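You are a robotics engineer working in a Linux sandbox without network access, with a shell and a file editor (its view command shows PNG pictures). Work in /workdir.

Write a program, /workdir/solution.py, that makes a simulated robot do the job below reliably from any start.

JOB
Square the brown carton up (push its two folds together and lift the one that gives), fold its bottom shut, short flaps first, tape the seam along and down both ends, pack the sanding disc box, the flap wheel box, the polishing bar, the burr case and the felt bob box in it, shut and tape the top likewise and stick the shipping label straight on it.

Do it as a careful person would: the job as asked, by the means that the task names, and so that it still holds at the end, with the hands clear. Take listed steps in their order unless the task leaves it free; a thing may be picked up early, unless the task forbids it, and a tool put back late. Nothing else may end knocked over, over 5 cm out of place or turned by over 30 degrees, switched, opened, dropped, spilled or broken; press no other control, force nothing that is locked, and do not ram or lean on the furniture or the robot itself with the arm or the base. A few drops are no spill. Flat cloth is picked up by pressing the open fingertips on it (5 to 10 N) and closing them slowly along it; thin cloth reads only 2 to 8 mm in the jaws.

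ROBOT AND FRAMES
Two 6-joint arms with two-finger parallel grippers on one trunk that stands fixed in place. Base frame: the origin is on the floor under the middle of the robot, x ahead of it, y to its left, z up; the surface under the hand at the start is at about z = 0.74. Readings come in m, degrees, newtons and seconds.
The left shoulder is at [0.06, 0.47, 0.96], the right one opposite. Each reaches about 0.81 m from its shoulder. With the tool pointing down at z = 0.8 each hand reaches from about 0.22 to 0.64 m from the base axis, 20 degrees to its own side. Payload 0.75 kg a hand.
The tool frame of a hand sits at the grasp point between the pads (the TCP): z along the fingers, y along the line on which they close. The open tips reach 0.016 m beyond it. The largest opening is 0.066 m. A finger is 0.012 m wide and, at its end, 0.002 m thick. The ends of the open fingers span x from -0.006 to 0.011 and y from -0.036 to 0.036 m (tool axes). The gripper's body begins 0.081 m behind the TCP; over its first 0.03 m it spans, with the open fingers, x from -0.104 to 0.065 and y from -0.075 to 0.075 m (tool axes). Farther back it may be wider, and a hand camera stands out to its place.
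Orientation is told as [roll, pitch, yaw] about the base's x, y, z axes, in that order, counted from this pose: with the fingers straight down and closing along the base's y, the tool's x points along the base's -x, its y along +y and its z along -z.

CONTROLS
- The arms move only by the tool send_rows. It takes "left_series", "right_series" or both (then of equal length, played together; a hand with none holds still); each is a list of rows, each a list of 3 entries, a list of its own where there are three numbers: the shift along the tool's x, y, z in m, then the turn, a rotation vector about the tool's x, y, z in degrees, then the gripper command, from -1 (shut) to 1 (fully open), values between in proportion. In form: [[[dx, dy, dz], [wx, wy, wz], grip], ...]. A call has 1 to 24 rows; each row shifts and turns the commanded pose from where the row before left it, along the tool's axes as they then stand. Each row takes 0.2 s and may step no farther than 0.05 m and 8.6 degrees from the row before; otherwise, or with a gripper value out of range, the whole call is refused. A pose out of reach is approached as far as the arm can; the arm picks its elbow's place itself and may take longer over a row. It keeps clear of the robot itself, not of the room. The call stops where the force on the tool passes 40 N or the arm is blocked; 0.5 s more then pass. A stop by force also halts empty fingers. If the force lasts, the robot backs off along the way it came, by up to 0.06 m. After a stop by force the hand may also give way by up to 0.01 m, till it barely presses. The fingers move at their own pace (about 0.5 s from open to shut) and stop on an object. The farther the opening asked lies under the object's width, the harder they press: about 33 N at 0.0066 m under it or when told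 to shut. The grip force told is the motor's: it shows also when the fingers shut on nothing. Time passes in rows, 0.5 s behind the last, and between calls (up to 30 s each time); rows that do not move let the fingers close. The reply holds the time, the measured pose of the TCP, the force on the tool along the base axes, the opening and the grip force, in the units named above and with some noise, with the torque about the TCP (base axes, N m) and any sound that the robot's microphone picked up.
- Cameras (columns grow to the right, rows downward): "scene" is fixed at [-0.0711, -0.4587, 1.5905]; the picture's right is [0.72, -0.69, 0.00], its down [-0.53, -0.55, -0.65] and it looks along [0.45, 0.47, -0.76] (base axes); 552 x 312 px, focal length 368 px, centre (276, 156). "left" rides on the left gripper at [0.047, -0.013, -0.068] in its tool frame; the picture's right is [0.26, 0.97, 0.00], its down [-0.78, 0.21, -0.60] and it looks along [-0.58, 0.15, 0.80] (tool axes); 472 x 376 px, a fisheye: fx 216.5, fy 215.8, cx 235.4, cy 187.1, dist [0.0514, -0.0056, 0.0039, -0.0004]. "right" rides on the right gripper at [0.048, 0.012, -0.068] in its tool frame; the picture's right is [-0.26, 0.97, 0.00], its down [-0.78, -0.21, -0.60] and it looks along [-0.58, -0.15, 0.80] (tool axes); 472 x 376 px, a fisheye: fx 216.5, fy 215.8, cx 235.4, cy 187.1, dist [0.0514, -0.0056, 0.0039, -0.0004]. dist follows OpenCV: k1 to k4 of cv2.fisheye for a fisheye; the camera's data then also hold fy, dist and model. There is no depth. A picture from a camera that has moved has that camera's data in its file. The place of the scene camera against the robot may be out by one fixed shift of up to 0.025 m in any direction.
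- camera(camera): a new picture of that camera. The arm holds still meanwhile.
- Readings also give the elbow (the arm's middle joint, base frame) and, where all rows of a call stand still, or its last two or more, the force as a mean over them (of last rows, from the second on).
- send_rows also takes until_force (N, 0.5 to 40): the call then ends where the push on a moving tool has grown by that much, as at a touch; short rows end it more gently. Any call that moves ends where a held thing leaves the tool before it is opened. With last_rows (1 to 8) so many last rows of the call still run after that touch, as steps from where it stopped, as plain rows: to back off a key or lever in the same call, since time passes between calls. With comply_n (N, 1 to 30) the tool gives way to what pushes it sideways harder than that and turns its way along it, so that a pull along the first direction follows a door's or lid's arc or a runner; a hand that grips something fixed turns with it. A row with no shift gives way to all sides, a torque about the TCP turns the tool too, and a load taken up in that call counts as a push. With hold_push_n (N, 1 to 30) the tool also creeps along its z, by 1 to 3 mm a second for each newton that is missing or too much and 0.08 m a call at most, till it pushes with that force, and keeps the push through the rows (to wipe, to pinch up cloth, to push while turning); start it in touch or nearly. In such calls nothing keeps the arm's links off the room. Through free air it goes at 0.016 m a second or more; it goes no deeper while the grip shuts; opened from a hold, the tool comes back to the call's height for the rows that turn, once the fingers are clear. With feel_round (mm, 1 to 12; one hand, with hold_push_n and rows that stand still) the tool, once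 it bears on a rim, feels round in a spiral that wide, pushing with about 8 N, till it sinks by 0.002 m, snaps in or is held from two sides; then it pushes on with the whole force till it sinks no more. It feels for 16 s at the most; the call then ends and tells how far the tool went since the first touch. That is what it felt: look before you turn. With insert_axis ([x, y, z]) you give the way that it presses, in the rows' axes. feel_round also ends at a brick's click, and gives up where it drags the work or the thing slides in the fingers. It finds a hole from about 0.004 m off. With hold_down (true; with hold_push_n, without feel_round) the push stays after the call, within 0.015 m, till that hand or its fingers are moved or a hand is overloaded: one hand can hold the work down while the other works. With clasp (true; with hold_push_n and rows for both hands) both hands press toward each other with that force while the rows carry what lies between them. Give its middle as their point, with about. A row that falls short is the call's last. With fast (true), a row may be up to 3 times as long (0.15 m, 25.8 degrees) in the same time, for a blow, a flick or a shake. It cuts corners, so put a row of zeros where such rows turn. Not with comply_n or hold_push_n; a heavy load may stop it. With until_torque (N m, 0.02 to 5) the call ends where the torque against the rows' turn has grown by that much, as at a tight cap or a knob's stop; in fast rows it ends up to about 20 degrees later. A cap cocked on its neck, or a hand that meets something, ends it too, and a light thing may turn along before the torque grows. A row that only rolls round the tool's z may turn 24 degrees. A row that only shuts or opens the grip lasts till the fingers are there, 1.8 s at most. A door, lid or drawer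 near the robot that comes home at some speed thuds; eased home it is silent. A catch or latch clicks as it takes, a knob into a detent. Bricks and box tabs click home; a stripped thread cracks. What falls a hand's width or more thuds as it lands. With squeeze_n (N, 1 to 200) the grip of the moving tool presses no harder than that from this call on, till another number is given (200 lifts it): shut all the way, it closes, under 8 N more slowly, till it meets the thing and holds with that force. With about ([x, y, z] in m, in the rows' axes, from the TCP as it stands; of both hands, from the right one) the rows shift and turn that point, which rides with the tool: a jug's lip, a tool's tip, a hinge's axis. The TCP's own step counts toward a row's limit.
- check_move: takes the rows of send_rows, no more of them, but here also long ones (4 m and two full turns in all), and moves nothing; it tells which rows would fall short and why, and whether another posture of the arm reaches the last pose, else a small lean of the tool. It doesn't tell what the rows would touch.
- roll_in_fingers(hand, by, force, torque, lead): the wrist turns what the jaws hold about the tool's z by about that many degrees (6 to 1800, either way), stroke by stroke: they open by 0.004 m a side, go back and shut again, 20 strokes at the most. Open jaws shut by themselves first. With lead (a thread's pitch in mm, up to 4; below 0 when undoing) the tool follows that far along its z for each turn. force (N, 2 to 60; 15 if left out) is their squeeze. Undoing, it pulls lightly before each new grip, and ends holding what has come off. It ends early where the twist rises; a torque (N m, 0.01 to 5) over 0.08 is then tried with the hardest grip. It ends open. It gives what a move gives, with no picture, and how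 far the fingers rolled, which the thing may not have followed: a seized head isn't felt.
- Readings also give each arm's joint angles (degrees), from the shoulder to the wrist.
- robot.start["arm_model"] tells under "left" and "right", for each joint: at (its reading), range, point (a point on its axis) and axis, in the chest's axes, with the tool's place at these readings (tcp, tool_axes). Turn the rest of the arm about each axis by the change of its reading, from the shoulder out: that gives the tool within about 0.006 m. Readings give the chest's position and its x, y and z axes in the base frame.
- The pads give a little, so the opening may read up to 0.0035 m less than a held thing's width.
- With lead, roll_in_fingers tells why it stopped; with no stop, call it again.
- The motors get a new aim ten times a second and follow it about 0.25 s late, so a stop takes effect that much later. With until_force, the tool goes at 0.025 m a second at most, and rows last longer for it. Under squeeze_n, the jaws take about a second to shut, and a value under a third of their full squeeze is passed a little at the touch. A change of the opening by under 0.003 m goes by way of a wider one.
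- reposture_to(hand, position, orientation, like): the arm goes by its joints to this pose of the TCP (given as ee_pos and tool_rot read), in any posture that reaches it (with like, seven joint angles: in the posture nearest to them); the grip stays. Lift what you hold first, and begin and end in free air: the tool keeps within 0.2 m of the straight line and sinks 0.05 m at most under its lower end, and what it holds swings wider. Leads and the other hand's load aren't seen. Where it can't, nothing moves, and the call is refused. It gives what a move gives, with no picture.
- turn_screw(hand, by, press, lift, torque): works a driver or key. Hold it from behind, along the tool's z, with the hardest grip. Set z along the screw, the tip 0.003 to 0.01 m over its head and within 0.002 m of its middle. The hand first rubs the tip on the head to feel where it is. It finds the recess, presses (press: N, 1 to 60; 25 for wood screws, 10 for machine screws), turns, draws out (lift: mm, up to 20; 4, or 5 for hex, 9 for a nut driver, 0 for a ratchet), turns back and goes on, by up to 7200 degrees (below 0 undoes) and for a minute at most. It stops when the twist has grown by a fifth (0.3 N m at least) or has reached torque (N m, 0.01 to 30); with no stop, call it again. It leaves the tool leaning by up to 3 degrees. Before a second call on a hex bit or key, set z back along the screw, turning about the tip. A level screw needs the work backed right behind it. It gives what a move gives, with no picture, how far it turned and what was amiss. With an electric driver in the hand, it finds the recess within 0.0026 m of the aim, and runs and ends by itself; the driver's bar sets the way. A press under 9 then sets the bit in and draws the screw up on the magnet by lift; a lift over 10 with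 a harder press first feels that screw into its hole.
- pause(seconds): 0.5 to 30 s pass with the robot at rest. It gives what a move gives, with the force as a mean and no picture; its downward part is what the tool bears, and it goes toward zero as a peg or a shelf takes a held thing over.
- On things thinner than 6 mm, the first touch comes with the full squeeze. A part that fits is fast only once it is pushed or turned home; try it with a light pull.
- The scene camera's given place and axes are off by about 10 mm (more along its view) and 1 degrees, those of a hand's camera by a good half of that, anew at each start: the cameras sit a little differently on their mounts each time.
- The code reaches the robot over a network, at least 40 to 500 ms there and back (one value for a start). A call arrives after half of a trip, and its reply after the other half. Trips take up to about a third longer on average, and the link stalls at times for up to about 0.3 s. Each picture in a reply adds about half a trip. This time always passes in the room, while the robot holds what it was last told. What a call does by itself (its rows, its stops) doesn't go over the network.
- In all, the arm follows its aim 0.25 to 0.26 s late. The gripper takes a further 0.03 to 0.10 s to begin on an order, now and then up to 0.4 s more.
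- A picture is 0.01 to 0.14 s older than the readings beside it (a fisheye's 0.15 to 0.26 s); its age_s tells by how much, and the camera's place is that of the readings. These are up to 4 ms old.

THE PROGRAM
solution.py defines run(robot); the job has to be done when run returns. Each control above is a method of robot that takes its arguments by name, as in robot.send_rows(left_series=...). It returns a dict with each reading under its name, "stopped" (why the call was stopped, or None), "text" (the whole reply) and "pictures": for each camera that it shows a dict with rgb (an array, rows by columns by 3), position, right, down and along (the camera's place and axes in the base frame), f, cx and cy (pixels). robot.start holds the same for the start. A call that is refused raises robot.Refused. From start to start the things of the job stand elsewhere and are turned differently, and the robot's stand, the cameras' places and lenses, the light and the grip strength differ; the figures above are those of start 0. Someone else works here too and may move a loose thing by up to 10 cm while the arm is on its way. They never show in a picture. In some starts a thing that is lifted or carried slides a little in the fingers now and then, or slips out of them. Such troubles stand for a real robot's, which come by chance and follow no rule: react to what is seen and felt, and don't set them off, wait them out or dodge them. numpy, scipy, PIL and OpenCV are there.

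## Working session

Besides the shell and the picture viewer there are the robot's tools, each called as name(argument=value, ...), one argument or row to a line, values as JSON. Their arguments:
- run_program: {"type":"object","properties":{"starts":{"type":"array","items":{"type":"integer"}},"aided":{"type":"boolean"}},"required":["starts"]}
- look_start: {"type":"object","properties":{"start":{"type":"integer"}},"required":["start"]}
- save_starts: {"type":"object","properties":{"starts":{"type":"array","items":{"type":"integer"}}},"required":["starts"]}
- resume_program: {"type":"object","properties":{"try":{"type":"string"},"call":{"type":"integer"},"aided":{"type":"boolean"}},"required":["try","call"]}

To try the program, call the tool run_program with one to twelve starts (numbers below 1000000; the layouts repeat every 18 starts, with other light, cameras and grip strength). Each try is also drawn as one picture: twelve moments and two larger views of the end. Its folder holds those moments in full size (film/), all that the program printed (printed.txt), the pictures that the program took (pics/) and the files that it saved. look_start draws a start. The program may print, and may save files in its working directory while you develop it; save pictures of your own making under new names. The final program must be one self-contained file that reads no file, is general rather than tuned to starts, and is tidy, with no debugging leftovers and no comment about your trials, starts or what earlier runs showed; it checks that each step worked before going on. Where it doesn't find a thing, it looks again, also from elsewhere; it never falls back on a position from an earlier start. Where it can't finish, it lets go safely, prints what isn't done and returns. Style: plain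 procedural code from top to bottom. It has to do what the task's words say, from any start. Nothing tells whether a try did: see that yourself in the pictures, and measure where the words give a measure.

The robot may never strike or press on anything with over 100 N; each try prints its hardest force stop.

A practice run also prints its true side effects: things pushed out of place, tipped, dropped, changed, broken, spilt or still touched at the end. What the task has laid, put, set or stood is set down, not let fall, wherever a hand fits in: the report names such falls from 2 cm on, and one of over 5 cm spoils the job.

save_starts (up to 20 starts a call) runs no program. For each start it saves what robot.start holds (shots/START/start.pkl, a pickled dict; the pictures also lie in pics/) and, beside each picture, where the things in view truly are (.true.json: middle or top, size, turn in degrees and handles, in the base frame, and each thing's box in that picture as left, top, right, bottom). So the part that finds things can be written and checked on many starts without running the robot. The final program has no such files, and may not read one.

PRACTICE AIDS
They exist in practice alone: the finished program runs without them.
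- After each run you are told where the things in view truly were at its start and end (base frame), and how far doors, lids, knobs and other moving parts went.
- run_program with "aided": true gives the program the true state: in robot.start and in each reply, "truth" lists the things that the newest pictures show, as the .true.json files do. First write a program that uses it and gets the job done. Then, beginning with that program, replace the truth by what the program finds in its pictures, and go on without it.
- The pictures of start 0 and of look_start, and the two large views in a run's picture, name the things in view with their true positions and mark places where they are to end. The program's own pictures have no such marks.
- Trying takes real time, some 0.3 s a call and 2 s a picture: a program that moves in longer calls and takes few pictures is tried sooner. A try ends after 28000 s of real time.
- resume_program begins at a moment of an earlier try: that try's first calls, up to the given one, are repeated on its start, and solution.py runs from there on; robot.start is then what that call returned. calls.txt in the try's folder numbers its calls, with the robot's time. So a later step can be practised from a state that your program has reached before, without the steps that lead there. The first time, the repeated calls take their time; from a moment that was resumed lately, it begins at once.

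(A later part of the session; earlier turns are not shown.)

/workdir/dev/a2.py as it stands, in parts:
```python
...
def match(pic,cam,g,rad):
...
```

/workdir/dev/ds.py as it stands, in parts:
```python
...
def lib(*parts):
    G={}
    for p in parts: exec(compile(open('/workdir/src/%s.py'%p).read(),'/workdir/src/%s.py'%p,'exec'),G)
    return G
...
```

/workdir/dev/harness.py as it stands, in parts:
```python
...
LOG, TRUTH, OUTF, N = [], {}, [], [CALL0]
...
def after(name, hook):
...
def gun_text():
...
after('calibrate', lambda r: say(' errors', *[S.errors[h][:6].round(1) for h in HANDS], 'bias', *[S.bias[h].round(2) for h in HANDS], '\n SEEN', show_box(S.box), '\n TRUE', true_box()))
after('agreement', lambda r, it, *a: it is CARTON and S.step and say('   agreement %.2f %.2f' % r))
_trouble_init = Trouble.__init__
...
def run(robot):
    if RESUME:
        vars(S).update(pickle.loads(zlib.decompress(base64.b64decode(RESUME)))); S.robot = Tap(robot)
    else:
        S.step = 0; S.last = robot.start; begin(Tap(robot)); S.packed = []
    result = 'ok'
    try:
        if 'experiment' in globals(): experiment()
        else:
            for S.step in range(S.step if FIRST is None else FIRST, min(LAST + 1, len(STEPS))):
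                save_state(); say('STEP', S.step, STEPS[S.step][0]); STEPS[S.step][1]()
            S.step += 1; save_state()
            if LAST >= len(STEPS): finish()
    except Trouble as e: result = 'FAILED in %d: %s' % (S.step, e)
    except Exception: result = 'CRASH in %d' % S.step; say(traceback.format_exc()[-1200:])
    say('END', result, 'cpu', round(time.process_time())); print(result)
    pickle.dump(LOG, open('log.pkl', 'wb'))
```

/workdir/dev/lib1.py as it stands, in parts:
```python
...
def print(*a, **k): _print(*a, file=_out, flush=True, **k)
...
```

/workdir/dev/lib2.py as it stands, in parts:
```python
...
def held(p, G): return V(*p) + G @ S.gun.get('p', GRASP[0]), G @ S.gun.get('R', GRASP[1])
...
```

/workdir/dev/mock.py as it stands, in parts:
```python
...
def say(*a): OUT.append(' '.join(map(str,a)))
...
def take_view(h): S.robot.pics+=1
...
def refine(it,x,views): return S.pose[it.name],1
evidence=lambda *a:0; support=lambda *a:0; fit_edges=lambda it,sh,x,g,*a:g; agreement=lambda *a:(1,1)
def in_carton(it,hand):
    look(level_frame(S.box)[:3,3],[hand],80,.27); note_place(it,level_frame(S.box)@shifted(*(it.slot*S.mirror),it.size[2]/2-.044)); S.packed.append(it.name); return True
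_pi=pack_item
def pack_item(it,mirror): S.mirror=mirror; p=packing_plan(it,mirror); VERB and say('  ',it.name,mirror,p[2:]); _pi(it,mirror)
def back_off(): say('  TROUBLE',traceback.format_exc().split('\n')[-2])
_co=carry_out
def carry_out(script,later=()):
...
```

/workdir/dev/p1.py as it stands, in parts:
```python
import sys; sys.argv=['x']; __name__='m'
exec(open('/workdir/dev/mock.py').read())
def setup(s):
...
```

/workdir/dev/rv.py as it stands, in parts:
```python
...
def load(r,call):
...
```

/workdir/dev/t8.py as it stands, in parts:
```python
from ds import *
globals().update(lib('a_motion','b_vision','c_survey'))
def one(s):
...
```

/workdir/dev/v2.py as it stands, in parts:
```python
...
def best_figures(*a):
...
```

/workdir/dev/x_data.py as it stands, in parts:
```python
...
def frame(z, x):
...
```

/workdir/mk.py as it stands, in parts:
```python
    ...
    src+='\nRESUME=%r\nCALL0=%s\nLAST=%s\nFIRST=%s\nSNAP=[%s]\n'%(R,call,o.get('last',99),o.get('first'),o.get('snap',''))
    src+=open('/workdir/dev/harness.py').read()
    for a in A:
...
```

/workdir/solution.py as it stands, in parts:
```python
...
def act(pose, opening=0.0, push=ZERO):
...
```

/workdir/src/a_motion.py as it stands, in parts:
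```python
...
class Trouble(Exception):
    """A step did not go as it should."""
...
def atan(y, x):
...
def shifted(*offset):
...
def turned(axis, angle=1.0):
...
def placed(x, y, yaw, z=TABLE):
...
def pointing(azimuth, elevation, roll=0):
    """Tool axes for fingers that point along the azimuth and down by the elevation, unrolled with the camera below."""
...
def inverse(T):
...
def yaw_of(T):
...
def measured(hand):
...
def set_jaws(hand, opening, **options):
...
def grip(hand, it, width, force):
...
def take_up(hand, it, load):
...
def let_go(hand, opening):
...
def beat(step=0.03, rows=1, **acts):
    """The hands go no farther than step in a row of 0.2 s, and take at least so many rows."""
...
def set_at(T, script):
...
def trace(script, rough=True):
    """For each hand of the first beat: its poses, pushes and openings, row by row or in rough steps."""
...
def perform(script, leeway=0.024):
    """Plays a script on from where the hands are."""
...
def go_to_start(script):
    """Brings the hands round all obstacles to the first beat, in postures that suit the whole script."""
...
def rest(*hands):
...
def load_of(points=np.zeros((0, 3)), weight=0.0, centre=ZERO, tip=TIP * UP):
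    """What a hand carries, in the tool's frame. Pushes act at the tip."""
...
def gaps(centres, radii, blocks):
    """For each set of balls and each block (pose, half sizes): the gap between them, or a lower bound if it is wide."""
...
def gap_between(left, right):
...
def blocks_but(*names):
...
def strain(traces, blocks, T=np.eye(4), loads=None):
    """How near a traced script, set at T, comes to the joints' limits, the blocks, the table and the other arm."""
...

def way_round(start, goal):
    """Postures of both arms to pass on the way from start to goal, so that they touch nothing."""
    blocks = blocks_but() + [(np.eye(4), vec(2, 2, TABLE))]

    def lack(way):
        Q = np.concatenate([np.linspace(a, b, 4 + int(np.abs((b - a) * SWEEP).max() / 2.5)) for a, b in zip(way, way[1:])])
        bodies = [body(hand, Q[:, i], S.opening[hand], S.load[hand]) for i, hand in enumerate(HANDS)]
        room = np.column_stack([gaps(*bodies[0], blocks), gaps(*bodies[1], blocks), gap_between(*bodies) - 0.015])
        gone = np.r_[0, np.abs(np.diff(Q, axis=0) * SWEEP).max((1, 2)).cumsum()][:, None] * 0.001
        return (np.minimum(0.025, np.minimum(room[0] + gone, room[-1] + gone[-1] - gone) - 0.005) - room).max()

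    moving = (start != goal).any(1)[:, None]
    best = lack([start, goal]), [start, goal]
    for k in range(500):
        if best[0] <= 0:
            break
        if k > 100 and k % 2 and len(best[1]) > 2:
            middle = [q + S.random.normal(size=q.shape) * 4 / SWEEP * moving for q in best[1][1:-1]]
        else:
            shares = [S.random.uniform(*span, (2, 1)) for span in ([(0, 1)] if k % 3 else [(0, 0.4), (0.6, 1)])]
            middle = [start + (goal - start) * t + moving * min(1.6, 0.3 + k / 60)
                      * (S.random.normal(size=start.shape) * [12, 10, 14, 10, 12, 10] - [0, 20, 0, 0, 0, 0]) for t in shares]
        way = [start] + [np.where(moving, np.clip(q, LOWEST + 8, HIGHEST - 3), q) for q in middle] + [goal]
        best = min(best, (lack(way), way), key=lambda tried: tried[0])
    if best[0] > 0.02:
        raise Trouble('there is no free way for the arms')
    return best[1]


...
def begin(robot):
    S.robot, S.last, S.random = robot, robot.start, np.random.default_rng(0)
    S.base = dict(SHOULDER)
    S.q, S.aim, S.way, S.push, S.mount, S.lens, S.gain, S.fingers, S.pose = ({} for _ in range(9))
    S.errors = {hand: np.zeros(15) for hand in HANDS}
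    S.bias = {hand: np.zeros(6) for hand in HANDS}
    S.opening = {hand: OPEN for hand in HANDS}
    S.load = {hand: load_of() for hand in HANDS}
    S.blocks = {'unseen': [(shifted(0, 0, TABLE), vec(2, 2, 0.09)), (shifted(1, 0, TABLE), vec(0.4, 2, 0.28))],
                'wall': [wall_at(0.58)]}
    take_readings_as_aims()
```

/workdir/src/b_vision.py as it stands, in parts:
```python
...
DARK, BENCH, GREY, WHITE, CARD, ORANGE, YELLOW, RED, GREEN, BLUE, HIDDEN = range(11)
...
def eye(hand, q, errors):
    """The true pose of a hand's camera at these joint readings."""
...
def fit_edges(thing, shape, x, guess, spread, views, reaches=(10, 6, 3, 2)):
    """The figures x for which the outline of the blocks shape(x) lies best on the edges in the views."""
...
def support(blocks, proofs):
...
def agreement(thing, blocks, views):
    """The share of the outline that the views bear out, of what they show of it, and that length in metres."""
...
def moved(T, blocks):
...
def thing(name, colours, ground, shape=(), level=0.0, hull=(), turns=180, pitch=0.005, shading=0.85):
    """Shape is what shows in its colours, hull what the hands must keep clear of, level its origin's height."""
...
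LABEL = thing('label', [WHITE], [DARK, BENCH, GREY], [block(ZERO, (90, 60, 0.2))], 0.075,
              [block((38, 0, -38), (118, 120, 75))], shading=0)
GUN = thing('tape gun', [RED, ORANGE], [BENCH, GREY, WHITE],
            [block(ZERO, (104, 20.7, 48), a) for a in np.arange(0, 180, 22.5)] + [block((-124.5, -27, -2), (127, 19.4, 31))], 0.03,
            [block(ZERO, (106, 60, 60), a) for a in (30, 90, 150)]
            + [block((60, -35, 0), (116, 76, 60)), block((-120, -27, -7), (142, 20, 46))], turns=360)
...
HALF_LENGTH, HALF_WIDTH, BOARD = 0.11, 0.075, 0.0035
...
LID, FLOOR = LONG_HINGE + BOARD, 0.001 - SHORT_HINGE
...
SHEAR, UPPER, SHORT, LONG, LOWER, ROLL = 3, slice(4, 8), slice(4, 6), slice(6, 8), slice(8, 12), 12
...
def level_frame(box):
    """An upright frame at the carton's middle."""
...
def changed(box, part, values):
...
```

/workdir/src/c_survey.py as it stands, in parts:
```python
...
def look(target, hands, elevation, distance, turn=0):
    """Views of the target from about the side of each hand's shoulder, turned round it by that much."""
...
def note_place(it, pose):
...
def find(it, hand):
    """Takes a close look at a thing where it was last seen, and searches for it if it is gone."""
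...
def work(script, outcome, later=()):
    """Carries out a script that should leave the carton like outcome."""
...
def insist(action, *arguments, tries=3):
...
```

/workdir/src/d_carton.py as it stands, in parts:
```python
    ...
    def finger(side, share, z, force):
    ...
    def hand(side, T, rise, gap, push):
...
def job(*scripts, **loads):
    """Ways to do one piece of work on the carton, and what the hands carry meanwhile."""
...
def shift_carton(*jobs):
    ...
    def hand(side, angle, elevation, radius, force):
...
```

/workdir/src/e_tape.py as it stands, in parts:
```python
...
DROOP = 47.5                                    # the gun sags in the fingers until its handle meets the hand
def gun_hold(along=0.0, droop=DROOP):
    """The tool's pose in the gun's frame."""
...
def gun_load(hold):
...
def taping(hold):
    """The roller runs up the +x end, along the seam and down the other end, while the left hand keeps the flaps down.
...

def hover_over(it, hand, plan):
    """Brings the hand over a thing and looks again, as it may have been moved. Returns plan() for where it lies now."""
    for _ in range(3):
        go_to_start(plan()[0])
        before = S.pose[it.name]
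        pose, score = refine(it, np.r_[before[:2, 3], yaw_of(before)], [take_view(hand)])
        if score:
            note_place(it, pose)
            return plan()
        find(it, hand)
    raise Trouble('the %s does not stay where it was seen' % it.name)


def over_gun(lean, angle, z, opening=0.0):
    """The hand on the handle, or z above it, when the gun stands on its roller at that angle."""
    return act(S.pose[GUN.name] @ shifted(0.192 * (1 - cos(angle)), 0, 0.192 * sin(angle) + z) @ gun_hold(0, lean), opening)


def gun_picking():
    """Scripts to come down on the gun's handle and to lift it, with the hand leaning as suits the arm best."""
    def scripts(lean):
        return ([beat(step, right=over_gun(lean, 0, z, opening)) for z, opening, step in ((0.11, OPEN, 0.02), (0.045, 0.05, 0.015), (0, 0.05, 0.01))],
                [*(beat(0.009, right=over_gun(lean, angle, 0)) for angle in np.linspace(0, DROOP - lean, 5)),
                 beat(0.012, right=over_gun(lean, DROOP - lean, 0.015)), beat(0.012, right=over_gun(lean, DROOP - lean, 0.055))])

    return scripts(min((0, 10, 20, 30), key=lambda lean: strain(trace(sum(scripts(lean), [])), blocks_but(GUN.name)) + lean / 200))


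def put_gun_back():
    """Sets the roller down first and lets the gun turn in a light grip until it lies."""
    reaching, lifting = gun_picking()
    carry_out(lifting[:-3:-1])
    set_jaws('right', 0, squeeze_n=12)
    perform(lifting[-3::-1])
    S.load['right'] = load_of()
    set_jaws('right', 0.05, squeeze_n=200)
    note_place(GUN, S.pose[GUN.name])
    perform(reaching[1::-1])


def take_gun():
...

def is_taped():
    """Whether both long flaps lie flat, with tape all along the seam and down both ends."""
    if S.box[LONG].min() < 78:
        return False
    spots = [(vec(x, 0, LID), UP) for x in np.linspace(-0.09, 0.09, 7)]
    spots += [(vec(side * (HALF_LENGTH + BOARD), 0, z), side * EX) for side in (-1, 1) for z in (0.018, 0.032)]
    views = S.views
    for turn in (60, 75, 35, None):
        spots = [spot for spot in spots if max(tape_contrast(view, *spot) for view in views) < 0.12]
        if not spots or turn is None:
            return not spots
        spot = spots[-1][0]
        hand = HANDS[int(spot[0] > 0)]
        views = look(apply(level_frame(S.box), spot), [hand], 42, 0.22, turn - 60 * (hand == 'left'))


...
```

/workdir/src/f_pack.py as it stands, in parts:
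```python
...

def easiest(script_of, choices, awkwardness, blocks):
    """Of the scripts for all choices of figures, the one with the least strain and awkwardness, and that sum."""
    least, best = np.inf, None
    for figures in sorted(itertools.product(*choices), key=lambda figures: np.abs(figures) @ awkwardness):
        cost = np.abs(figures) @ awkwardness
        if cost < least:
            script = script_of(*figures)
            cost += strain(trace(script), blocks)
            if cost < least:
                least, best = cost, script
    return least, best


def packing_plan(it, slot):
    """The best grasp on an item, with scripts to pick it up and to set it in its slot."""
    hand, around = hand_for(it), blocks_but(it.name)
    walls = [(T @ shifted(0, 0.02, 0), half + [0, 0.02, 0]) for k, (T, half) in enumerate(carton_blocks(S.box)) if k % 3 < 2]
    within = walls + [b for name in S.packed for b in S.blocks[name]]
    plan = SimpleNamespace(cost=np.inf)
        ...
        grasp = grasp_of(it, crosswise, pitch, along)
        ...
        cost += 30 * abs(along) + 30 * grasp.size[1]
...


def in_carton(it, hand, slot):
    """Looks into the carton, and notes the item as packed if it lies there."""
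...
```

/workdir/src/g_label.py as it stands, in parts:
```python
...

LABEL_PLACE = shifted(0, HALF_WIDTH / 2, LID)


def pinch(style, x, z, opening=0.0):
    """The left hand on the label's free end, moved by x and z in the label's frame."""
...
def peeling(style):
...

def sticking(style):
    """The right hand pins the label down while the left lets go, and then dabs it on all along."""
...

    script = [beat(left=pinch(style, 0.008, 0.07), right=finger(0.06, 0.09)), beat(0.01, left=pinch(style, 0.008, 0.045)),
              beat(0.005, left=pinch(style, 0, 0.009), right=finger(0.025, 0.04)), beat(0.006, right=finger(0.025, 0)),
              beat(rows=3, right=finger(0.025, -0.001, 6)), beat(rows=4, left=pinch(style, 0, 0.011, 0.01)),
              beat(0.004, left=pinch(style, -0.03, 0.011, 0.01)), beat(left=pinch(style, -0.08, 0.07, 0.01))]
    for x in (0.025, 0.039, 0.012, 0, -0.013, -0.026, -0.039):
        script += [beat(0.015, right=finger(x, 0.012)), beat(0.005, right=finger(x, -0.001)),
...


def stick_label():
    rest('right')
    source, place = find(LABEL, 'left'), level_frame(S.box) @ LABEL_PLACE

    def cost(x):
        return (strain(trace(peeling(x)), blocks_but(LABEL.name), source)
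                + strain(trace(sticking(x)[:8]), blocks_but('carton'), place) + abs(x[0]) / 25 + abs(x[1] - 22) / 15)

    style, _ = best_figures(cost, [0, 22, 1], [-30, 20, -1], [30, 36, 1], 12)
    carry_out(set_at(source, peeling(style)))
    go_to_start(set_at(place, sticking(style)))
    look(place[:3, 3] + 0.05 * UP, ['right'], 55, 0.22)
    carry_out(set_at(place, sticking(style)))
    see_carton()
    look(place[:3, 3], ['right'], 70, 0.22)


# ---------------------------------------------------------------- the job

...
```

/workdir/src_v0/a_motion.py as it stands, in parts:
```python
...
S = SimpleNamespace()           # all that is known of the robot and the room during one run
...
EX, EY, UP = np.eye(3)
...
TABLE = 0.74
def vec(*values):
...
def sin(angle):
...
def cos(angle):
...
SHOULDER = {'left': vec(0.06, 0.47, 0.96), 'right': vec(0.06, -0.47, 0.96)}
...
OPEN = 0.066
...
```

```bash
cd /workdir && cat > rep.py <<'E'
import re
def _p(f): return '/workdir/src/%s.py'%f if '/' not in f else f
def rep(f,*pairs):
    p=_p(f); s=open(p).read()
    for a,b in zip(pairs[::2],pairs[1::2]):
        if s.count(a)==1: s=s.replace(a,b)
        else: print('NOT REPLACED',f,s.count(a),a[:80])
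    open(p,'w').write(s)
def fun(f,new,after=None):
    """replace top-level function(s) by name; new ones go behind the one before (or behind `after`)"""
    p=_p(f); s=open(p).read(); find=lambda name: re.search(r'^def %s\(.*?(?=\n\n\n|\n?\Z)'%name,s,re.S|re.M)
    last=find(after).end() if after else None
    for part in re.split(r'\n\n\n(?=def )',new.strip('\n')):
        m=find(re.match(r'def (\w+)',part).group(1))
        if m: s=s[:m.start()]+part+s[m.end():]; last=m.start()+len(part)
        else:
            last=len(s.rstrip('\n')) if last is None else last; s=s[:last]+'\n\n\n'+part+s[last:]; last+=3+len(part)
    open(p,'w').write(s)
def drop(f,*names):
    p=_p(f); s=open(p).read()
    for name in names: s=re.sub(r'\n\n\ndef %s\(.*?(?=\n\n\n|\n?\Z)'%name,'',s,flags=re.S)
    open(p,'w').write(s)
E
python - <<'E'
from rep import *
fun('e_tape','''def gun_hold(along=0.0, droop=DROOP, sunk=0.0):
    """The tool's pose in the gun's frame."""
    spot = vec(along - 0.087, -0.0275, sunk - 0.006) - vec(0.0045, 0.0015, 0.005) * droop / DROOP
    return shifted(spot) @ pointing(0, 90 - droop, 180)
''')
s=open('src/e_tape.py').read()
a=s.index('def hover_over'); b=s.index('def is_taped')
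s=s[:a]+'''def hover_over(it, hand, plan):
    """Brings the hand over a thing and looks again, as it may have been moved. Returns plan() for where it lies now."""
    for _ in range(3):
        go_to_start(plan().reaching)
        before = S.pose[it.name]
        pose, score = refine(it, np.r_[before[:2, 3], yaw_of(before)], [take_view(hand)])
        if score:
            note_place(it, pose)
            return plan()
        find(it, hand)
    raise Trouble('the %s does not stay where it was seen' % it.name)


def gun_plan(place):
    """Scripts to come down on the gun's handle and to lift it, with the hand leaning as suits the arm best.

    The gun first rises on its roller, and so turns in the fingers until it has sagged all the way.
    """
    def over(lean, step, angle, z, opening=0.0):
        pose = place @ shifted(0.192 * (1 - cos(angle)), 0, 0.192 * sin(angle) + z) @ gun_hold(0, lean)
        return beat(step, right=act(pose, opening))

    def script(lean):
        return [over(lean, 0.02, 0, 0.11, OPEN), over(lean, 0.015, 0, 0.045, 0.05), over(lean, 0.01, 0, 0, 0.05),
                *(over(lean, 0.009, angle, 0) for angle in np.linspace(0, DROOP - lean, 5)),
                *(over(lean, 0.012, DROOP - lean, z) for z in (0.015, 0.055))]

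    _, best = easiest(script, [(0, 10, 20, 30)], [0.005], blocks_but(GUN.name))
    return SimpleNamespace(reaching=best[:3], lifting=best[3:])


def put_gun_back():
    """Sets the roller down first and lets the gun turn in a light grip until it lies."""
    if not S.load['right'].weight:
        take_gun()
    plan = gun_plan(S.gun_home)
    carry_out(plan.lifting[:-3:-1])
    set_jaws('right', 0, squeeze_n=12)
    perform(plan.lifting[-3::-1])
    let_go('right', 0.05)
    note_place(GUN, S.gun_home)
    perform(plan.reaching[1::-1])


def take_gun():
    find(GUN, 'right')
    plan = hover_over(GUN, 'right', lambda: gun_plan(S.pose[GUN.name]))
    carry_out(plan.reaching, plan.lifting)
    grip('right', GUN, 0.02, 16)
    if S.gun_home is None:
        S.gun_home = S.pose[GUN.name]
    take_up('right', GUN, load_of(weight=2))
    perform(plan.lifting[:4])
    S.load['right'] = gun_load(gun_hold())
    perform(plan.lifting[4:])
    set_jaws('right', 0, squeeze_n=200)


def see_gun_hold():
    """Shows the gun to the left camera, and returns how it sits in the hand."""
    def shape(x):
        return moved(measured('right') @ inverse(gun_hold(*x)), GUN.shape)

    x = guess = vec(0, DROOP, 0)
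    rest('left')
    go_to_start([beat(right=act(shifted(0.42, -0.12, 1.2) @ pointing(5, DROOP, 180)))])
    roll = shape(x)[0][0][:3, 3]
    views = look(roll, ['left'], 10, 0.22)
    proofs = [evidence(GUN, views[0], roll, 0.15)]
    x, _ = best_figures(lambda y: -support(shape(y), proofs), x, [-0.02, 0, -0.02], [0.02, 90, 0.02], 12)
    x = fit_edges(GUN, shape, x, guess, vec(0.003, 3, 0.003), views, (5, 3, 2))
    if (np.abs(x - guess) > [0.012, 8, 0.006]).any() or agreement(GUN, shape(x), views)[0] < 0.7:
        raise Trouble('the tape gun does not sit in the hand as it should')
    return gun_hold(*x)


def ready_gun():
    if S.load['right'].weight:
        put_gun_back()
    take_gun()
    return see_gun_hold()


def lay_tape():
    shift_carton(job(taping(gun_hold()), right=gun_load(gun_hold())))
    try:
        work(set_at(level_frame(S.box), taping(insist(ready_gun, tries=4))), changed(S.box, UPPER, 90))
    except Trouble:
        back_off()
    rest('left')
    if GUN.name not in S.blocks:
        insist(put_gun_back)


'''+s[b:]
open('src/e_tape.py','w').write(s)
fun('g_label','''def stick_label():
    rest('right')
    source, place = find(LABEL, 'left'), level_frame(S.box) @ LABEL_PLACE

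    def cost(x):
        return (strain(trace(peeling(x)), blocks_but(LABEL.name), source)
                + strain(trace(sticking(x)[:8]), blocks_but('carton'), place) + abs(x[0]) / 25 + abs(x[1] - 22) / 15)

    style, _ = best_figures(cost, [0, 22, 1], [-30, 20, -1], [30, 36, 1], 12)
    carry_out(set_at(source, peeling(style)))
    go_to_start(set_at(place, sticking(style)))
    views = look(place[:3, 3] + 0.06 * UP, ['right'], 62, 0.2)
    slip = label_near(measured('left') @ inverse(pinch(style, 0, 0).pose), views, 25)
    carry_out(set_at(place, sticking(style, slip)))
    rest('left')
    if abs(yaw_of(label_near(place, look(place[:3, 3], ['right'], 70, 0.22), 0))) > 5:
        print('The label is not quite straight.')
''')
rep('g_label','def stick_label():','''def label_near(T, views, sag):
    """Where the label is in the frame T, give or take how far its free end may sag."""
    def shape(x):
        return moved(T @ placed(*x[:3], 0) @ shifted(-0.032, 0, 0) @ turned(EY, x[3]) @ shifted(0.032, 0, 0), LABEL.shape)

    proofs = [evidence(LOOSE_LABEL, view, T[:3, 3], 0.09, 2500) for view in views]
    x, _ = best_figures(lambda y: -support(shape(y), proofs), np.zeros(4), [-0.03, -0.03, -40, 0], [0.03, 0.03, 40, sag], 20)
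    x = fit_edges(LOOSE_LABEL, shape, x, x, vec(0.005, 0.005, 5, sag / 4), views, (5, 3, 2))
    share, length = agreement(LOOSE_LABEL, shape(x), views)
    if share < 0.7 or length < 0.1:
        raise Trouble('the label is not where it should be')
    return placed(*x[:3], 0)


def stick_label():''',
"LABEL_PLACE = shifted(0, HALF_WIDTH / 2, LID)\n","LABEL_PLACE = shifted(0, HALF_WIDTH / 2, LID)\nLOOSE_LABEL = thing('label', [WHITE, GREY], [BENCH, CARD, ORANGE], shading=0.3)\n",
"def sticking(style):","def sticking(style, slip=np.eye(4)):",
"""    script = [beat(left=pinch(style, 0.008, 0.07), right=finger(0.06, 0.09)), beat(0.01, left=pinch(style, 0.008, 0.045)),
              beat(0.005, left=pinch(style, 0, 0.009), right=finger(0.025, 0.04)), beat(0.006, right=finger(0.025, 0)),
              beat(rows=3, right=finger(0.025, -0.001, 6)), beat(rows=4, left=pinch(style, 0, 0.011, 0.01)),
              beat(0.004, left=pinch(style, -0.03, 0.011, 0.01)), beat(left=pinch(style, -0.08, 0.07, 0.01))]
""","""    def held(x, z, opening=0.0):
        return act(shifted(x, 0, z) @ inverse(slip) @ pinch(style, 0, 0).pose, opening)

    script = [beat(left=held(0.008, 0.07), right=finger(0.06, 0.09)), beat(0.01, left=held(0.008, 0.045)),
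              beat(0.005, left=held(0, 0.009), right=finger(0.025, 0.04)), beat(0.006, right=finger(0.025, 0)),
              beat(rows=3, right=finger(0.025, -0.001, 6)), beat(rows=4, left=held(0, 0.011, 0.01)),
              beat(0.004, left=held(-0.03, 0.011, 0.01)), beat(left=held(-0.08, 0.07, 0.01))]
""","    S.packed = []\n","")
rep('a_motion',"    S.base = dict(SHOULDER)\n","    S.base, S.packed, S.gun_home = dict(SHOULDER), [], None\n")
s=open('src/f_pack.py').read(); a=s.index('def easiest'); b=s.index('def packing_plan'); f=s[a:b]; open('src/f_pack.py','w').write(s[:a]+s[b:])
rep('a_motion','def way_round(',f+'def way_round(')
rep('dev/mock.py',"def in_carton(it,hand):\n    look(level_frame(S.box)[:3,3],[hand],80,.27); note_place(it,level_frame(S.box)@shifted(*(it.slot*S.mirror),it.size[2]/2-.044))","label_near=lambda *a:np.eye(4); is_taped=lambda:True\ndef in_carton(it,hand,slot):\n    look(level_frame(S.box)[:3,3],[hand],80,.27); note_place(it,level_frame(S.box)@shifted(slot))",
"def pack_item(it,mirror): S.mirror=mirror; p=packing_plan(it,mirror); VERB and say('  ',it.name,mirror,p[2:]); _pi(it,mirror)","def pack_item(it,slot): p=packing_plan(it,slot); (VERB or p.cost>5) and say('  ',it.name,slot,round(p.cost,1)); _pi(it,slot)\ngrip=lambda hand,it,w,f: set_jaws(hand,0); has_lost_load=lambda h:False")
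E
python dev/rv.py dev/v2.py | tail -5; python dev/mock.py 1 2 5 7
```

```text
[509, 519, 531, 532, 534, 535, 537, 538, 540]
    [ 0.001 -0.002 -4.914 24.963] -438
[ 0.003 -0.001  0.   ] -0.5648031831283007 -35.387650731765156
    [ 0.001 -0.002  0.566  0.   ] -738
[ 0.    -0.003  0.   ] 0.1602488841242903 -34.724776545573704
== 2 [  0.495   0.025 -90.   ] edge 0.31
  squaring the carton up [   0.392   -0.038 -101.458] sim 91 cpu 4
  turning it bottom up [  0.412   0.086 -86.082] sim 130 cpu 14
  taping the bottom [  0.411  -0.072 -32.377] sim 364 cpu 14
  turning it top up [  0.366   0.    -88.816] sim 448 cpu 63
   sanding disc box [ 0.075 -0.036 -0.024] 5.9
   pack_item l.label@2/3=0.11
  folding the long top flaps [  0.443   0.094 -77.098] sim 806 cpu 9
  taping the top [  0.429  -0.044 -34.748] sim 954 cpu 13
 total sim 1026 pics 61 cpu 163
== 1 [  0.495   0.025 -90.   ] edge 0.31
  squaring the carton up [   0.398   -0.042 -107.869] sim 82 cpu 4
  turning it bottom up [  0.411   0.087 -84.647] sim 124 cpu 17
  taping the bottom [  0.409  -0.072 -32.253] sim 362 cpu 12
  turning it top up [  0.366   0.001 -91.196] sim 434 cpu 83
  folding the long top flaps [  0.439   0.091 -77.763] sim 779 cpu 12
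  taping the top [  0.415  -0.052 -35.261] sim 921 cpu 12
 total sim 995 pics 61 cpu 190
== 5 [  0.328   0.055 -79.723] edge 0.18
   open_carton l.flap w@3/32=-0.02 r.q3(23)@27/32=0.14
  squaring the carton up [  0.333   0.027 -88.531] sim 77 cpu 6
  turning it bottom up [  0.367   0.079 -87.557] sim 115 cpu 16
  taping the bottom [  0.352   0.012 -25.779] sim 365 cpu 12
  turning it top up [  0.356   0.002 -86.252] sim 452 cpu 66
   pack_item l.robot@2/3=0.07
  folding the long top flaps [  0.439   0.09  -76.142] sim 781 cpu 9
  taping the top [  0.431   0.011 -30.815] sim 927 cpu 10
 total sim 1000 pics 61 cpu 143
== 7 [  0.314  -0.    -88.132] edge 0.21
  squaring the carton up [  0.334   0.002 -89.889] sim 86 cpu 4
  turning it bottom up [  0.365   0.073 -87.615] sim 125 cpu 11
  TROUBLE Trouble: there is no free way for the arms
  TROUBLE Trouble: there is no free way for the arms
  TROUBLE Trouble: there is no free way for the arms
  TROUBLE Trouble: there is no free way for the arms
  TROUBLE Trouble: there is no free way for the arms
  TROUBLE Trouble: there is no free way for the arms
  taping the bottom [  0.372  -0.072 -33.513] sim 378 cpu 21
  turning it top up [  0.353   0.001 -90.081] sim 476 cpu 43
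   bend r.robot@5/10=-5.71
  TROUBLE Trouble: there is no free way for the arms
  TROUBLE Trouble: there is no free way for the arms
  TROUBLE Trouble: there is no free way for the arms
  TROUBLE Trouble: there is no free way for the arms
  TROUBLE Trouble: there is no free way for the arms
  TROUBLE Trouble: there is no free way for the arms
  TROUBLE Trouble: there is no free way for the arms
  TROUBLE Trouble: there is no free way for the arms
  TROUBLE Trouble: there is no free way for the arms
  TROUBLE Trouble: there is no free way for the arms
  ~~~~~~~~~~~^^^^^^^^^^^^^^^^^^^
  File "/workdir/src/a_motion.py", line 402, in go_to_start
    travel({hand: postures(hand, poses)[0] for hand, (poses, _, _) in trace(script).items()})
    ~~~~~~^^^^^^^^^^^^^^^^^^^^^^^^^^^^^^^^^^^^^^^^^^^^^^^^^^^^^^^^^^^^^^^^^^^^^^^^^^^^^^^^^^^
  File "/workdir/src/a_motion.py", line 536, in travel
    way, times = np.array(way_round(start, np.array([goals.get(hand, S.q[hand]) for hand in HANDS]))), [0]
                          ~~~~~~~~~^^^^^^^^^^^^^^^^^^^^^^^^^^^^^^^^^^^^^^^^^^^^^^^^^^^^^^^^^^^^^^^^^
  File "/workdir/src/a_motion.py", line 526, in way_round
    raise Trouble('there is no free way for the arms')
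Trouble: there is no free way for the arms

 total sim 598 pics 35 cpu 124
```

```bash
cd /workdir && python - <<'E'
from rep import *
rep('dev/mock.py',"def back_off(): say('  TROUBLE',traceback.format_exc().split('\\n')[-2])","def back_off(): say('  TROUBLE',traceback.format_exc().split('\\n')[-2][9:],[f.name for f in traceback.extract_tb(sys.exc_info()[2])][1:5])")
E
python dev/mock.py 7 -n 5 -v | tail -22
```

```text
   move_carton 
  turning it bottom up [  0.365   0.073 -87.615] sim 125 cpu 14
   bend 
  folding the short bottom flaps [  0.365   0.073 -87.615] sim 166 cpu 0
   bend 
  folding the long bottom flaps [  0.365   0.073 -87.615] sim 217 cpu 0
   move_carton 
   take_gun 
  TROUBLE there is no free way for the arms ['ready_gun', 'see_gun_hold', 'rest', 'go_open']
   put_gun_back 
   take_gun 
  TROUBLE there is no free way for the arms ['ready_gun', 'see_gun_hold', 'rest', 'go_open']
   put_gun_back 
   take_gun 
  TROUBLE there is no free way for the arms ['ready_gun', 'see_gun_hold', 'rest', 'go_open']
   put_gun_back 
   take_gun 
  TROUBLE there is no free way for the arms ['ready_gun', 'see_gun_hold', 'rest', 'go_open']
  TROUBLE there is no free way for the arms ['insist', 'ready_gun', 'see_gun_hold', 'rest']
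  TROUBLE there is no free way for the arms ['lay_tape', 'rest', 'go_open', 'go_to_start']
  taping the bottom [  0.372  -0.072 -33.513] sim 378 cpu 25
 total sim 378 pics 24 cpu 45
```

```bash
cd /workdir && python - <<'E'
from rep import *
rep('a_motion',"        room = np.column_stack([gaps(*bodies[0], blocks), gaps(*bodies[1], blocks), gap_between(*bodies) - 0.015])",
"        room = np.column_stack([gaps(*bodies[i], blocks) for i in np.flatnonzero(moving)] + [gap_between(*bodies) - 0.015])",
"    moving = (start != goal).any(1)[:, None]\n    best =","    best =",
"    blocks = blocks_but() + [(np.eye(4), vec(2, 2, TABLE))]\n","    blocks, moving = blocks_but() + [(np.eye(4), vec(2, 2, TABLE))], (start != goal).any(1)[:, None]\n")
rep('g_label','views, 25)','views, 35)')
rep('dev/harness.py',"after('agreement'","after('see_gun_hold', lambda r: say('   hold', ((r - gun_hold())[:3, 3] * 1000).round(), round(atan(r[0, 2], -r[2, 2]), 1), gun_text()))\nafter('label_near', lambda r, *a: say('   label', (r[:2, 3] * 1000).round(), round(yaw_of(r), 1), TRUTH.get('shipping label')))\nafter('is_taped', lambda r: say(' TAPED', r))\nafter('agreement'")
E
python dev/mock.py 7 16 | tail -30; ./mk.py; (nohup python dev/mock.py 0 3 4 6 8 9 10 11 12 13 14 15 17 > view/mock.txt 2>&1 &)
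```

```text
== 7 [  0.314  -0.    -88.132] edge 0.21
  squaring the carton up [  0.334   0.002 -89.889] sim 86 cpu 7
  turning it bottom up [  0.365   0.073 -87.615] sim 125 cpu 18
  taping the bottom [  0.372  -0.072 -33.513] sim 358 cpu 17
  turning it top up [  0.379   0.    -76.66 ] sim 435 cpu 47
   bend r.robot@0/35=0.02
  taping the top [  0.36   -0.077 -39.211] sim 890 cpu 13
 total sim 967 pics 59 cpu 139
== 16 [  0.404   0.038 -75.888] edge 0.16
   open_carton l.label@3/32=-0.62
  squaring the carton up [  0.338   0.014 -91.569] sim 82 cpu 5
  turning it bottom up [  0.364   0.06  -87.276] sim 120 cpu 14
  taping the bottom [  0.369  -0.021 -30.462] sim 366 cpu 14
  turning it top up [  0.378   0.    -71.006] sim 436 cpu 72
   bend r.robot@0/36=0.02
  taping the top [  0.407  -0.018 -31.755] sim 904 cpu 11
   stick_label l.robot@1/8=0.01
 total sim 970 pics 59 cpu 149
1971 lines
```

run_program(
  starts=[1,3,4,5,6,7,8,9,10,13,15,16],
  aided=true,
)

```text
start 1: the program ran to its end; ended at 1462 s after 486 calls; force stops 0; side effects: none; picture: runs/053_start1/film.png
truly, at the start (base frame, m): sanding disc box middle [0.361, 0.27, 0.759], turned -67.0 degrees; brown carton inside top [0.453, 0.1, 0.818], turned -90.0 degrees; flap wheel box middle [0.415, 0.456, 0.758], turned -9.0 degrees; polishing bar middle [0.519, 0.421, 0.753], turned -100.0 degrees; burr case middle [0.491, -0.42, 0.751], turned -97.0 degrees; felt bob box middle [0.598, -0.393, 0.757], turned -30.0 degrees; shipping label middle [0.623, 0.345, 0.815], turned -90.0 degrees; brown carton back bottom flap middle [0.409, -0.05, 0.751], turned to 0.0 degrees (shut 90.0, open 0.0); brown carton back wall middle [0.495, -0.05, 0.751], turned to 178.0 degrees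 (shut 90.0, open 0.0); brown carton left bottom flap middle [0.413, 0.135, 0.748], turned to 0.0 degrees (shut 90.0, open 0.0); brown carton front bottom flap middle [0.409, 0.1, 0.742], turned to 0.0 degrees (shut 90.0, open 0.0); brown carton left wall middle [0.495, 0.135, 0.748], turned to 2.0 degrees (shut 90.0, open 0.0); brown carton back top flap middle [0.581, -0.05, 0.751], turned to 0.0 degrees (shut 90.0, open 0.0); brown carton left top flap middle [0.577, 0.135, 0.748], turned to 0.0 degrees (shut 90.0, open 0.0); brown carton front top flap middle [0.581, 0.1, 0.742], turned to 0.0 degrees (shut 90.0, open 0.0); red tape gun middle [0.513, -0.265, 0.769], turned 0.0 degrees
truly, at the end (base frame, m): brown carton middle [0.464, 0.024, 0.79], turned -33.0 degrees; shipping label middle [0.442, -0.011, 0.84], turned -122.0 degrees; red tape gun middle [0.518, -0.262, 0.769], turned 0.0 degrees; brown carton back wall middle [0.38, -0.105, 0.79], turned to 90.4 degrees (shut 90.0, open 0.0); brown carton back top flap middle [0.401, -0.073, 0.838], turned to 90.0 degrees (shut 90.0, open 0.0); label feeder middle [0.661, 0.345, 0.777], turned -90.0 degrees
truly, parts that move: brown carton back bottom flap turns from 90 (shut) to 0 (open) degrees: 0 at the start, 0 to 90.3 on the way, 90 at the end; brown carton back wall turns from 90 (shut) to 0 (open) degrees: 178 at the start, 45 to 178 on the way, 90.4 at the end; brown carton left bottom flap turns from 90 (shut) to 0 (open) degrees: 0 at the start, 0 to 133.4 on the way, 89.7 at the end; brown carton front bottom flap turns from 90 (shut) to 0 (open) degrees: 0 at the start, 0 to 90.3 on the way, 90 at the end; brown carton left wall turns from 90 (shut) to 0 (open) degrees: 2 at the start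, 2 to 135 on the way, 89.6 at the end; brown carton back top flap turns from 90 (shut) to 0 (open) degrees: 0 at the start, -76.5 to 90.3 on the way, 90 at the end; brown carton left top flap turns from 90 (shut) to 0 (open) degrees: 0 at the start, 0 to 131.1 on the way, 90 at the end; brown carton front top flap turns from 90 (shut) to 0 (open) degrees: 0 at the start, -67.8 to 90.3 on the way, 90.3 at the end
ok

start 3: the program ran to its end; ended at 1066 s after 346 calls; force stops 0; side effects: none; picture: runs/053_start3/film.png
truly, at the start (base frame, m): brown carton middle [0.316, 0.054, 0.742], turned -73.0 degrees; sanding disc box middle [0.608, 0.221, 0.759], turned 14.0 degrees; brown carton inside top [0.276, 0.042, 0.818], turned -73.0 degrees; flap wheel box middle [0.385, 0.429, 0.758], turned 79.0 degrees; polishing bar middle [0.412, 0.289, 0.753], turned -106.0 degrees; burr case middle [0.431, -0.4, 0.751], turned -46.0 degrees; felt bob box middle [0.302, -0.423, 0.757], turned 90.0 degrees; shipping label middle [0.552, 0.386, 0.815], turned -120.0 degrees; brown carton back wall middle [0.36, -0.089, 0.751], turned to 178.0 degrees (shut 90.0, open 0.0); brown carton back bottom flap middle [0.278, -0.114, 0.751], turned to 0.0 degrees (shut 90.0, open 0.0); brown carton back top flap middle [0.443, -0.064, 0.751], turned to 0.0 degrees (shut 90.0, open 0.0); brown carton front bottom flap middle [0.234, 0.029, 0.742], turned to 0.0 degrees (shut 90.0, open 0.0); brown carton left wall middle [0.306, 0.088, 0.748], turned to 2.0 degrees (shut 90.0, open 0.0); brown carton front top flap middle [0.399, 0.08, 0.742], turned to 0.0 degrees (shut 90.0, open 0.0); red tape gun middle [0.476, -0.228, 0.769], turned 11.0 degrees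; brown carton left bottom flap middle [0.227, 0.064, 0.748], turned to 0.0 degrees (shut 90.0, open 0.0)
truly, at the end (base frame, m): brown carton middle [0.343, 0.004, 0.895], turned -61.0 degrees; sanding disc box middle [0.608, 0.221, 0.759], turned 14.0 degrees; flap wheel box middle [0.385, 0.429, 0.758], turned 79.0 degrees; polishing bar middle [0.412, 0.289, 0.753], turned -106.0 degrees; burr case middle [0.431, -0.4, 0.751], turned -46.0 degrees; felt bob box middle [0.302, -0.423, 0.757], turned 90.0 degrees; shipping label middle [0.552, 0.386, 0.815], turned -120.0 degrees; brown carton front top flap middle [0.268, -0.038, 0.896], turned to -0.8 degrees (shut 90.0, open 0.0); brown carton right top flap middle [0.326, -0.134, 0.819], turned to -0.3 degrees (shut 90.0, open 0.0); brown carton left top flap middle [0.217, 0.061, 0.818], turned to 1.3 degrees (shut 90.0, open 0.0); brown carton front bottom flap middle [0.385, 0.027, 0.857], turned to 90.0 degrees (shut 90.0, open 0.0); brown carton left wall middle [0.289, 0.101, 0.818], turned to 89.8 degrees (shut 90.0, open 0.0); brown carton right wall middle [0.398, -0.094, 0.818], turned to 89.8 degrees (shut 90.0, open 0.0); brown carton right bottom flap middle [0.418, -0.039, 0.819], turned to 89.7 degrees (shut 90.0, open 0.0); brown carton back top flap middle [0.268, -0.038, 0.742], turned to 0.8 degrees (shut 90.0, open 0.0); brown carton back wall middle [0.343, 0.004, 0.742], turned to 90.2 degrees (shut 90.0, open 0.0)
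truly, parts that move: brown carton back wall turns from 90 (shut) to 0 (open) degrees: 178 at the start, 45 to 178 on the way, 90.2 at the end; brown carton back bottom flap turns from 90 (shut) to 0 (open) degrees: 0 at the start, 0 to 90.4 on the way, 89.9 at the end; brown carton back top flap turns from 90 (shut) to 0 (open) degrees: 0 at the start, -0.1 to 5.8 on the way, 0.8 at the end; brown carton front bottom flap turns from 90 (shut) to 0 (open) degrees: 0 at the start, 0 to 90.4 on the way, 90 at the end; brown carton left wall turns from 90 (shut) to 0 (open) degrees: 2 at the start, 2 to 135.1 on the way, 89.8 at the end; brown carton front top flap turns from 90 (shut) to 0 (open) degrees: 0 at the start, -0.9 to 4.9 on the way, -0.8 at the end; brown carton left bottom flap turns from 90 (shut) to 0 (open) degrees: 0 at the start, 0 to 132.9 on the way, 89.7 at the end; brown carton left top flap turns from 90 (shut) to 0 (open) degrees: 0 at the start, 0 to 4.4 on the way, 1.3 at the end
FAILED in 7: the carton does not take the shape that it should

start 4: the program ran to its end; ended at 1700 s after 517 calls; force stops 0; side effects: none; picture: runs/053_start4/film.png
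truly, at the start (base frame, m): brown carton middle [0.354, 0.065, 0.742], turned -89.0 degrees; sanding disc box middle [0.634, 0.216, 0.759], turned -54.0 degrees; brown carton inside top [0.312, 0.064, 0.818], turned -89.0 degrees; flap wheel box middle [0.424, 0.462, 0.758], turned 178.0 degrees; polishing bar middle [0.556, 0.298, 0.753], turned -2.0 degrees; burr case middle [0.477, -0.419, 0.751], turned -56.0 degrees; felt bob box middle [0.363, -0.397, 0.757], turned -36.0 degrees; shipping label middle [0.595, 0.429, 0.815], turned -95.0 degrees; brown carton left top flap middle [0.436, 0.102, 0.748], turned to 0.0 degrees (shut 90.0, open 0.0); brown carton left wall middle [0.354, 0.1, 0.748], turned to 2.0 degrees (shut 90.0, open 0.0); brown carton back bottom flap middle [0.271, -0.087, 0.751], turned to 0.0 degrees (shut 90.0, open 0.0); brown carton back wall middle [0.358, -0.085, 0.751], turned to 178.0 degrees (shut 90.0, open 0.0); brown carton front top flap middle [0.441, 0.067, 0.742], turned to 0.0 degrees (shut 90.0, open 0.0); brown carton right wall middle [0.358, -0.12, 0.744], turned to 2.0 degrees (shut 90.0, open 0.0); brown carton left bottom flap middle [0.271, 0.098, 0.748], turned to 0.0 degrees (shut 90.0, open 0.0); brown carton front bottom flap middle [0.268, 0.063, 0.742], turned to 0.0 degrees (shut 90.0, open 0.0)
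truly, at the end (base frame, m): shipping label middle [0.441, -0.007, 0.84], turned -124.0 degrees; label feeder middle [0.633, 0.426, 0.777], turned -95.0 degrees; brown carton back wall middle [0.378, -0.097, 0.79], turned to 90.3 degrees (shut 90.0, open 0.0); brown carton back top flap middle [0.4, -0.066, 0.838], turned to 90.0 degrees (shut 90.0, open 0.0); brown carton right top flap middle [0.482, -0.077, 0.834], turned to 90.0 degrees (shut 90.0, open 0.0); red tape gun middle [0.567, -0.197, 0.769], turned 14.0 degrees; brown carton right wall middle [0.513, -0.099, 0.79], turned to 89.7 degrees (shut 90.0, open 0.0)
truly, parts that move: brown carton left top flap turns from 90 (shut) to 0 (open) degrees: 0 at the start, 0 to 131.1 on the way, 90 at the end; brown carton left wall turns from 90 (shut) to 0 (open) degrees: 2 at the start, 2 to 135 on the way, 89.7 at the end; brown carton back bottom flap turns from 90 (shut) to 0 (open) degrees: 0 at the start, 0 to 90.3 on the way, 90 at the end; brown carton back wall turns from 90 (shut) to 0 (open) degrees: 178 at the start, 45 to 178 on the way, 90.3 at the end; brown carton front top flap turns from 90 (shut) to 0 (open) degrees: 0 at the start, -81.4 to 90.3 on the way, 90.3 at the end; brown carton right wall turns from 90 (shut) to 0 (open) degrees: 2 at the start, 2 to 135 on the way, 89.7 at the end; brown carton left bottom flap turns from 90 (shut) to 0 (open) degrees: 0 at the start, 0 to 133.3 on the way, 89.7 at the end; brown carton front bottom flap turns from 90 (shut) to 0 (open) degrees: 0 at the start, 0 to 90.3 on the way, 90 at the end
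ok

start 5: the program ran to its end; ended at 830 s after 276 calls; force stops 0; side effects: none; picture: runs/053_start5/film.png
truly, at the start (base frame, m): brown carton middle [0.314, 0.129, 0.742], turned -80.0 degrees; sanding disc box middle [0.217, 0.325, 0.759], turned -117.0 degrees; brown carton inside top [0.273, 0.121, 0.818], turned -80.0 degrees; flap wheel box middle [0.332, 0.39, 0.758], turned 84.0 degrees; polishing bar middle [0.242, 0.57, 0.753], turned -93.0 degrees; burr case middle [0.422, -0.354, 0.751], turned 5.0 degrees; felt bob box middle [0.224, -0.393, 0.757], turned -86.0 degrees; shipping label middle [0.479, 0.358, 0.815], turned -105.0 degrees; label feeder middle [0.516, 0.348, 0.777], turned -105.0 degrees; brown carton left top flap middle [0.389, 0.178, 0.748], turned to 0.0 degrees (shut 90.0, open 0.0); red tape gun middle [0.42, -0.195, 0.769], turned 2.0 degrees; brown carton left wall middle [0.308, 0.163, 0.748], turned to 2.0 degrees (shut 90.0, open 0.0); brown carton front top flap middle [0.399, 0.144, 0.742], turned to 0.0 degrees (shut 90.0, open 0.0); brown carton left bottom flap middle [0.227, 0.149, 0.748], turned to 0.0 degrees (shut 90.0, open 0.0); depth sleeve middle [0.415, -0.82, 0.797], turned -90.0 degrees; brown carton front bottom flap middle [0.229, 0.113, 0.742], turned to 0.0 degrees (shut 90.0, open 0.0)
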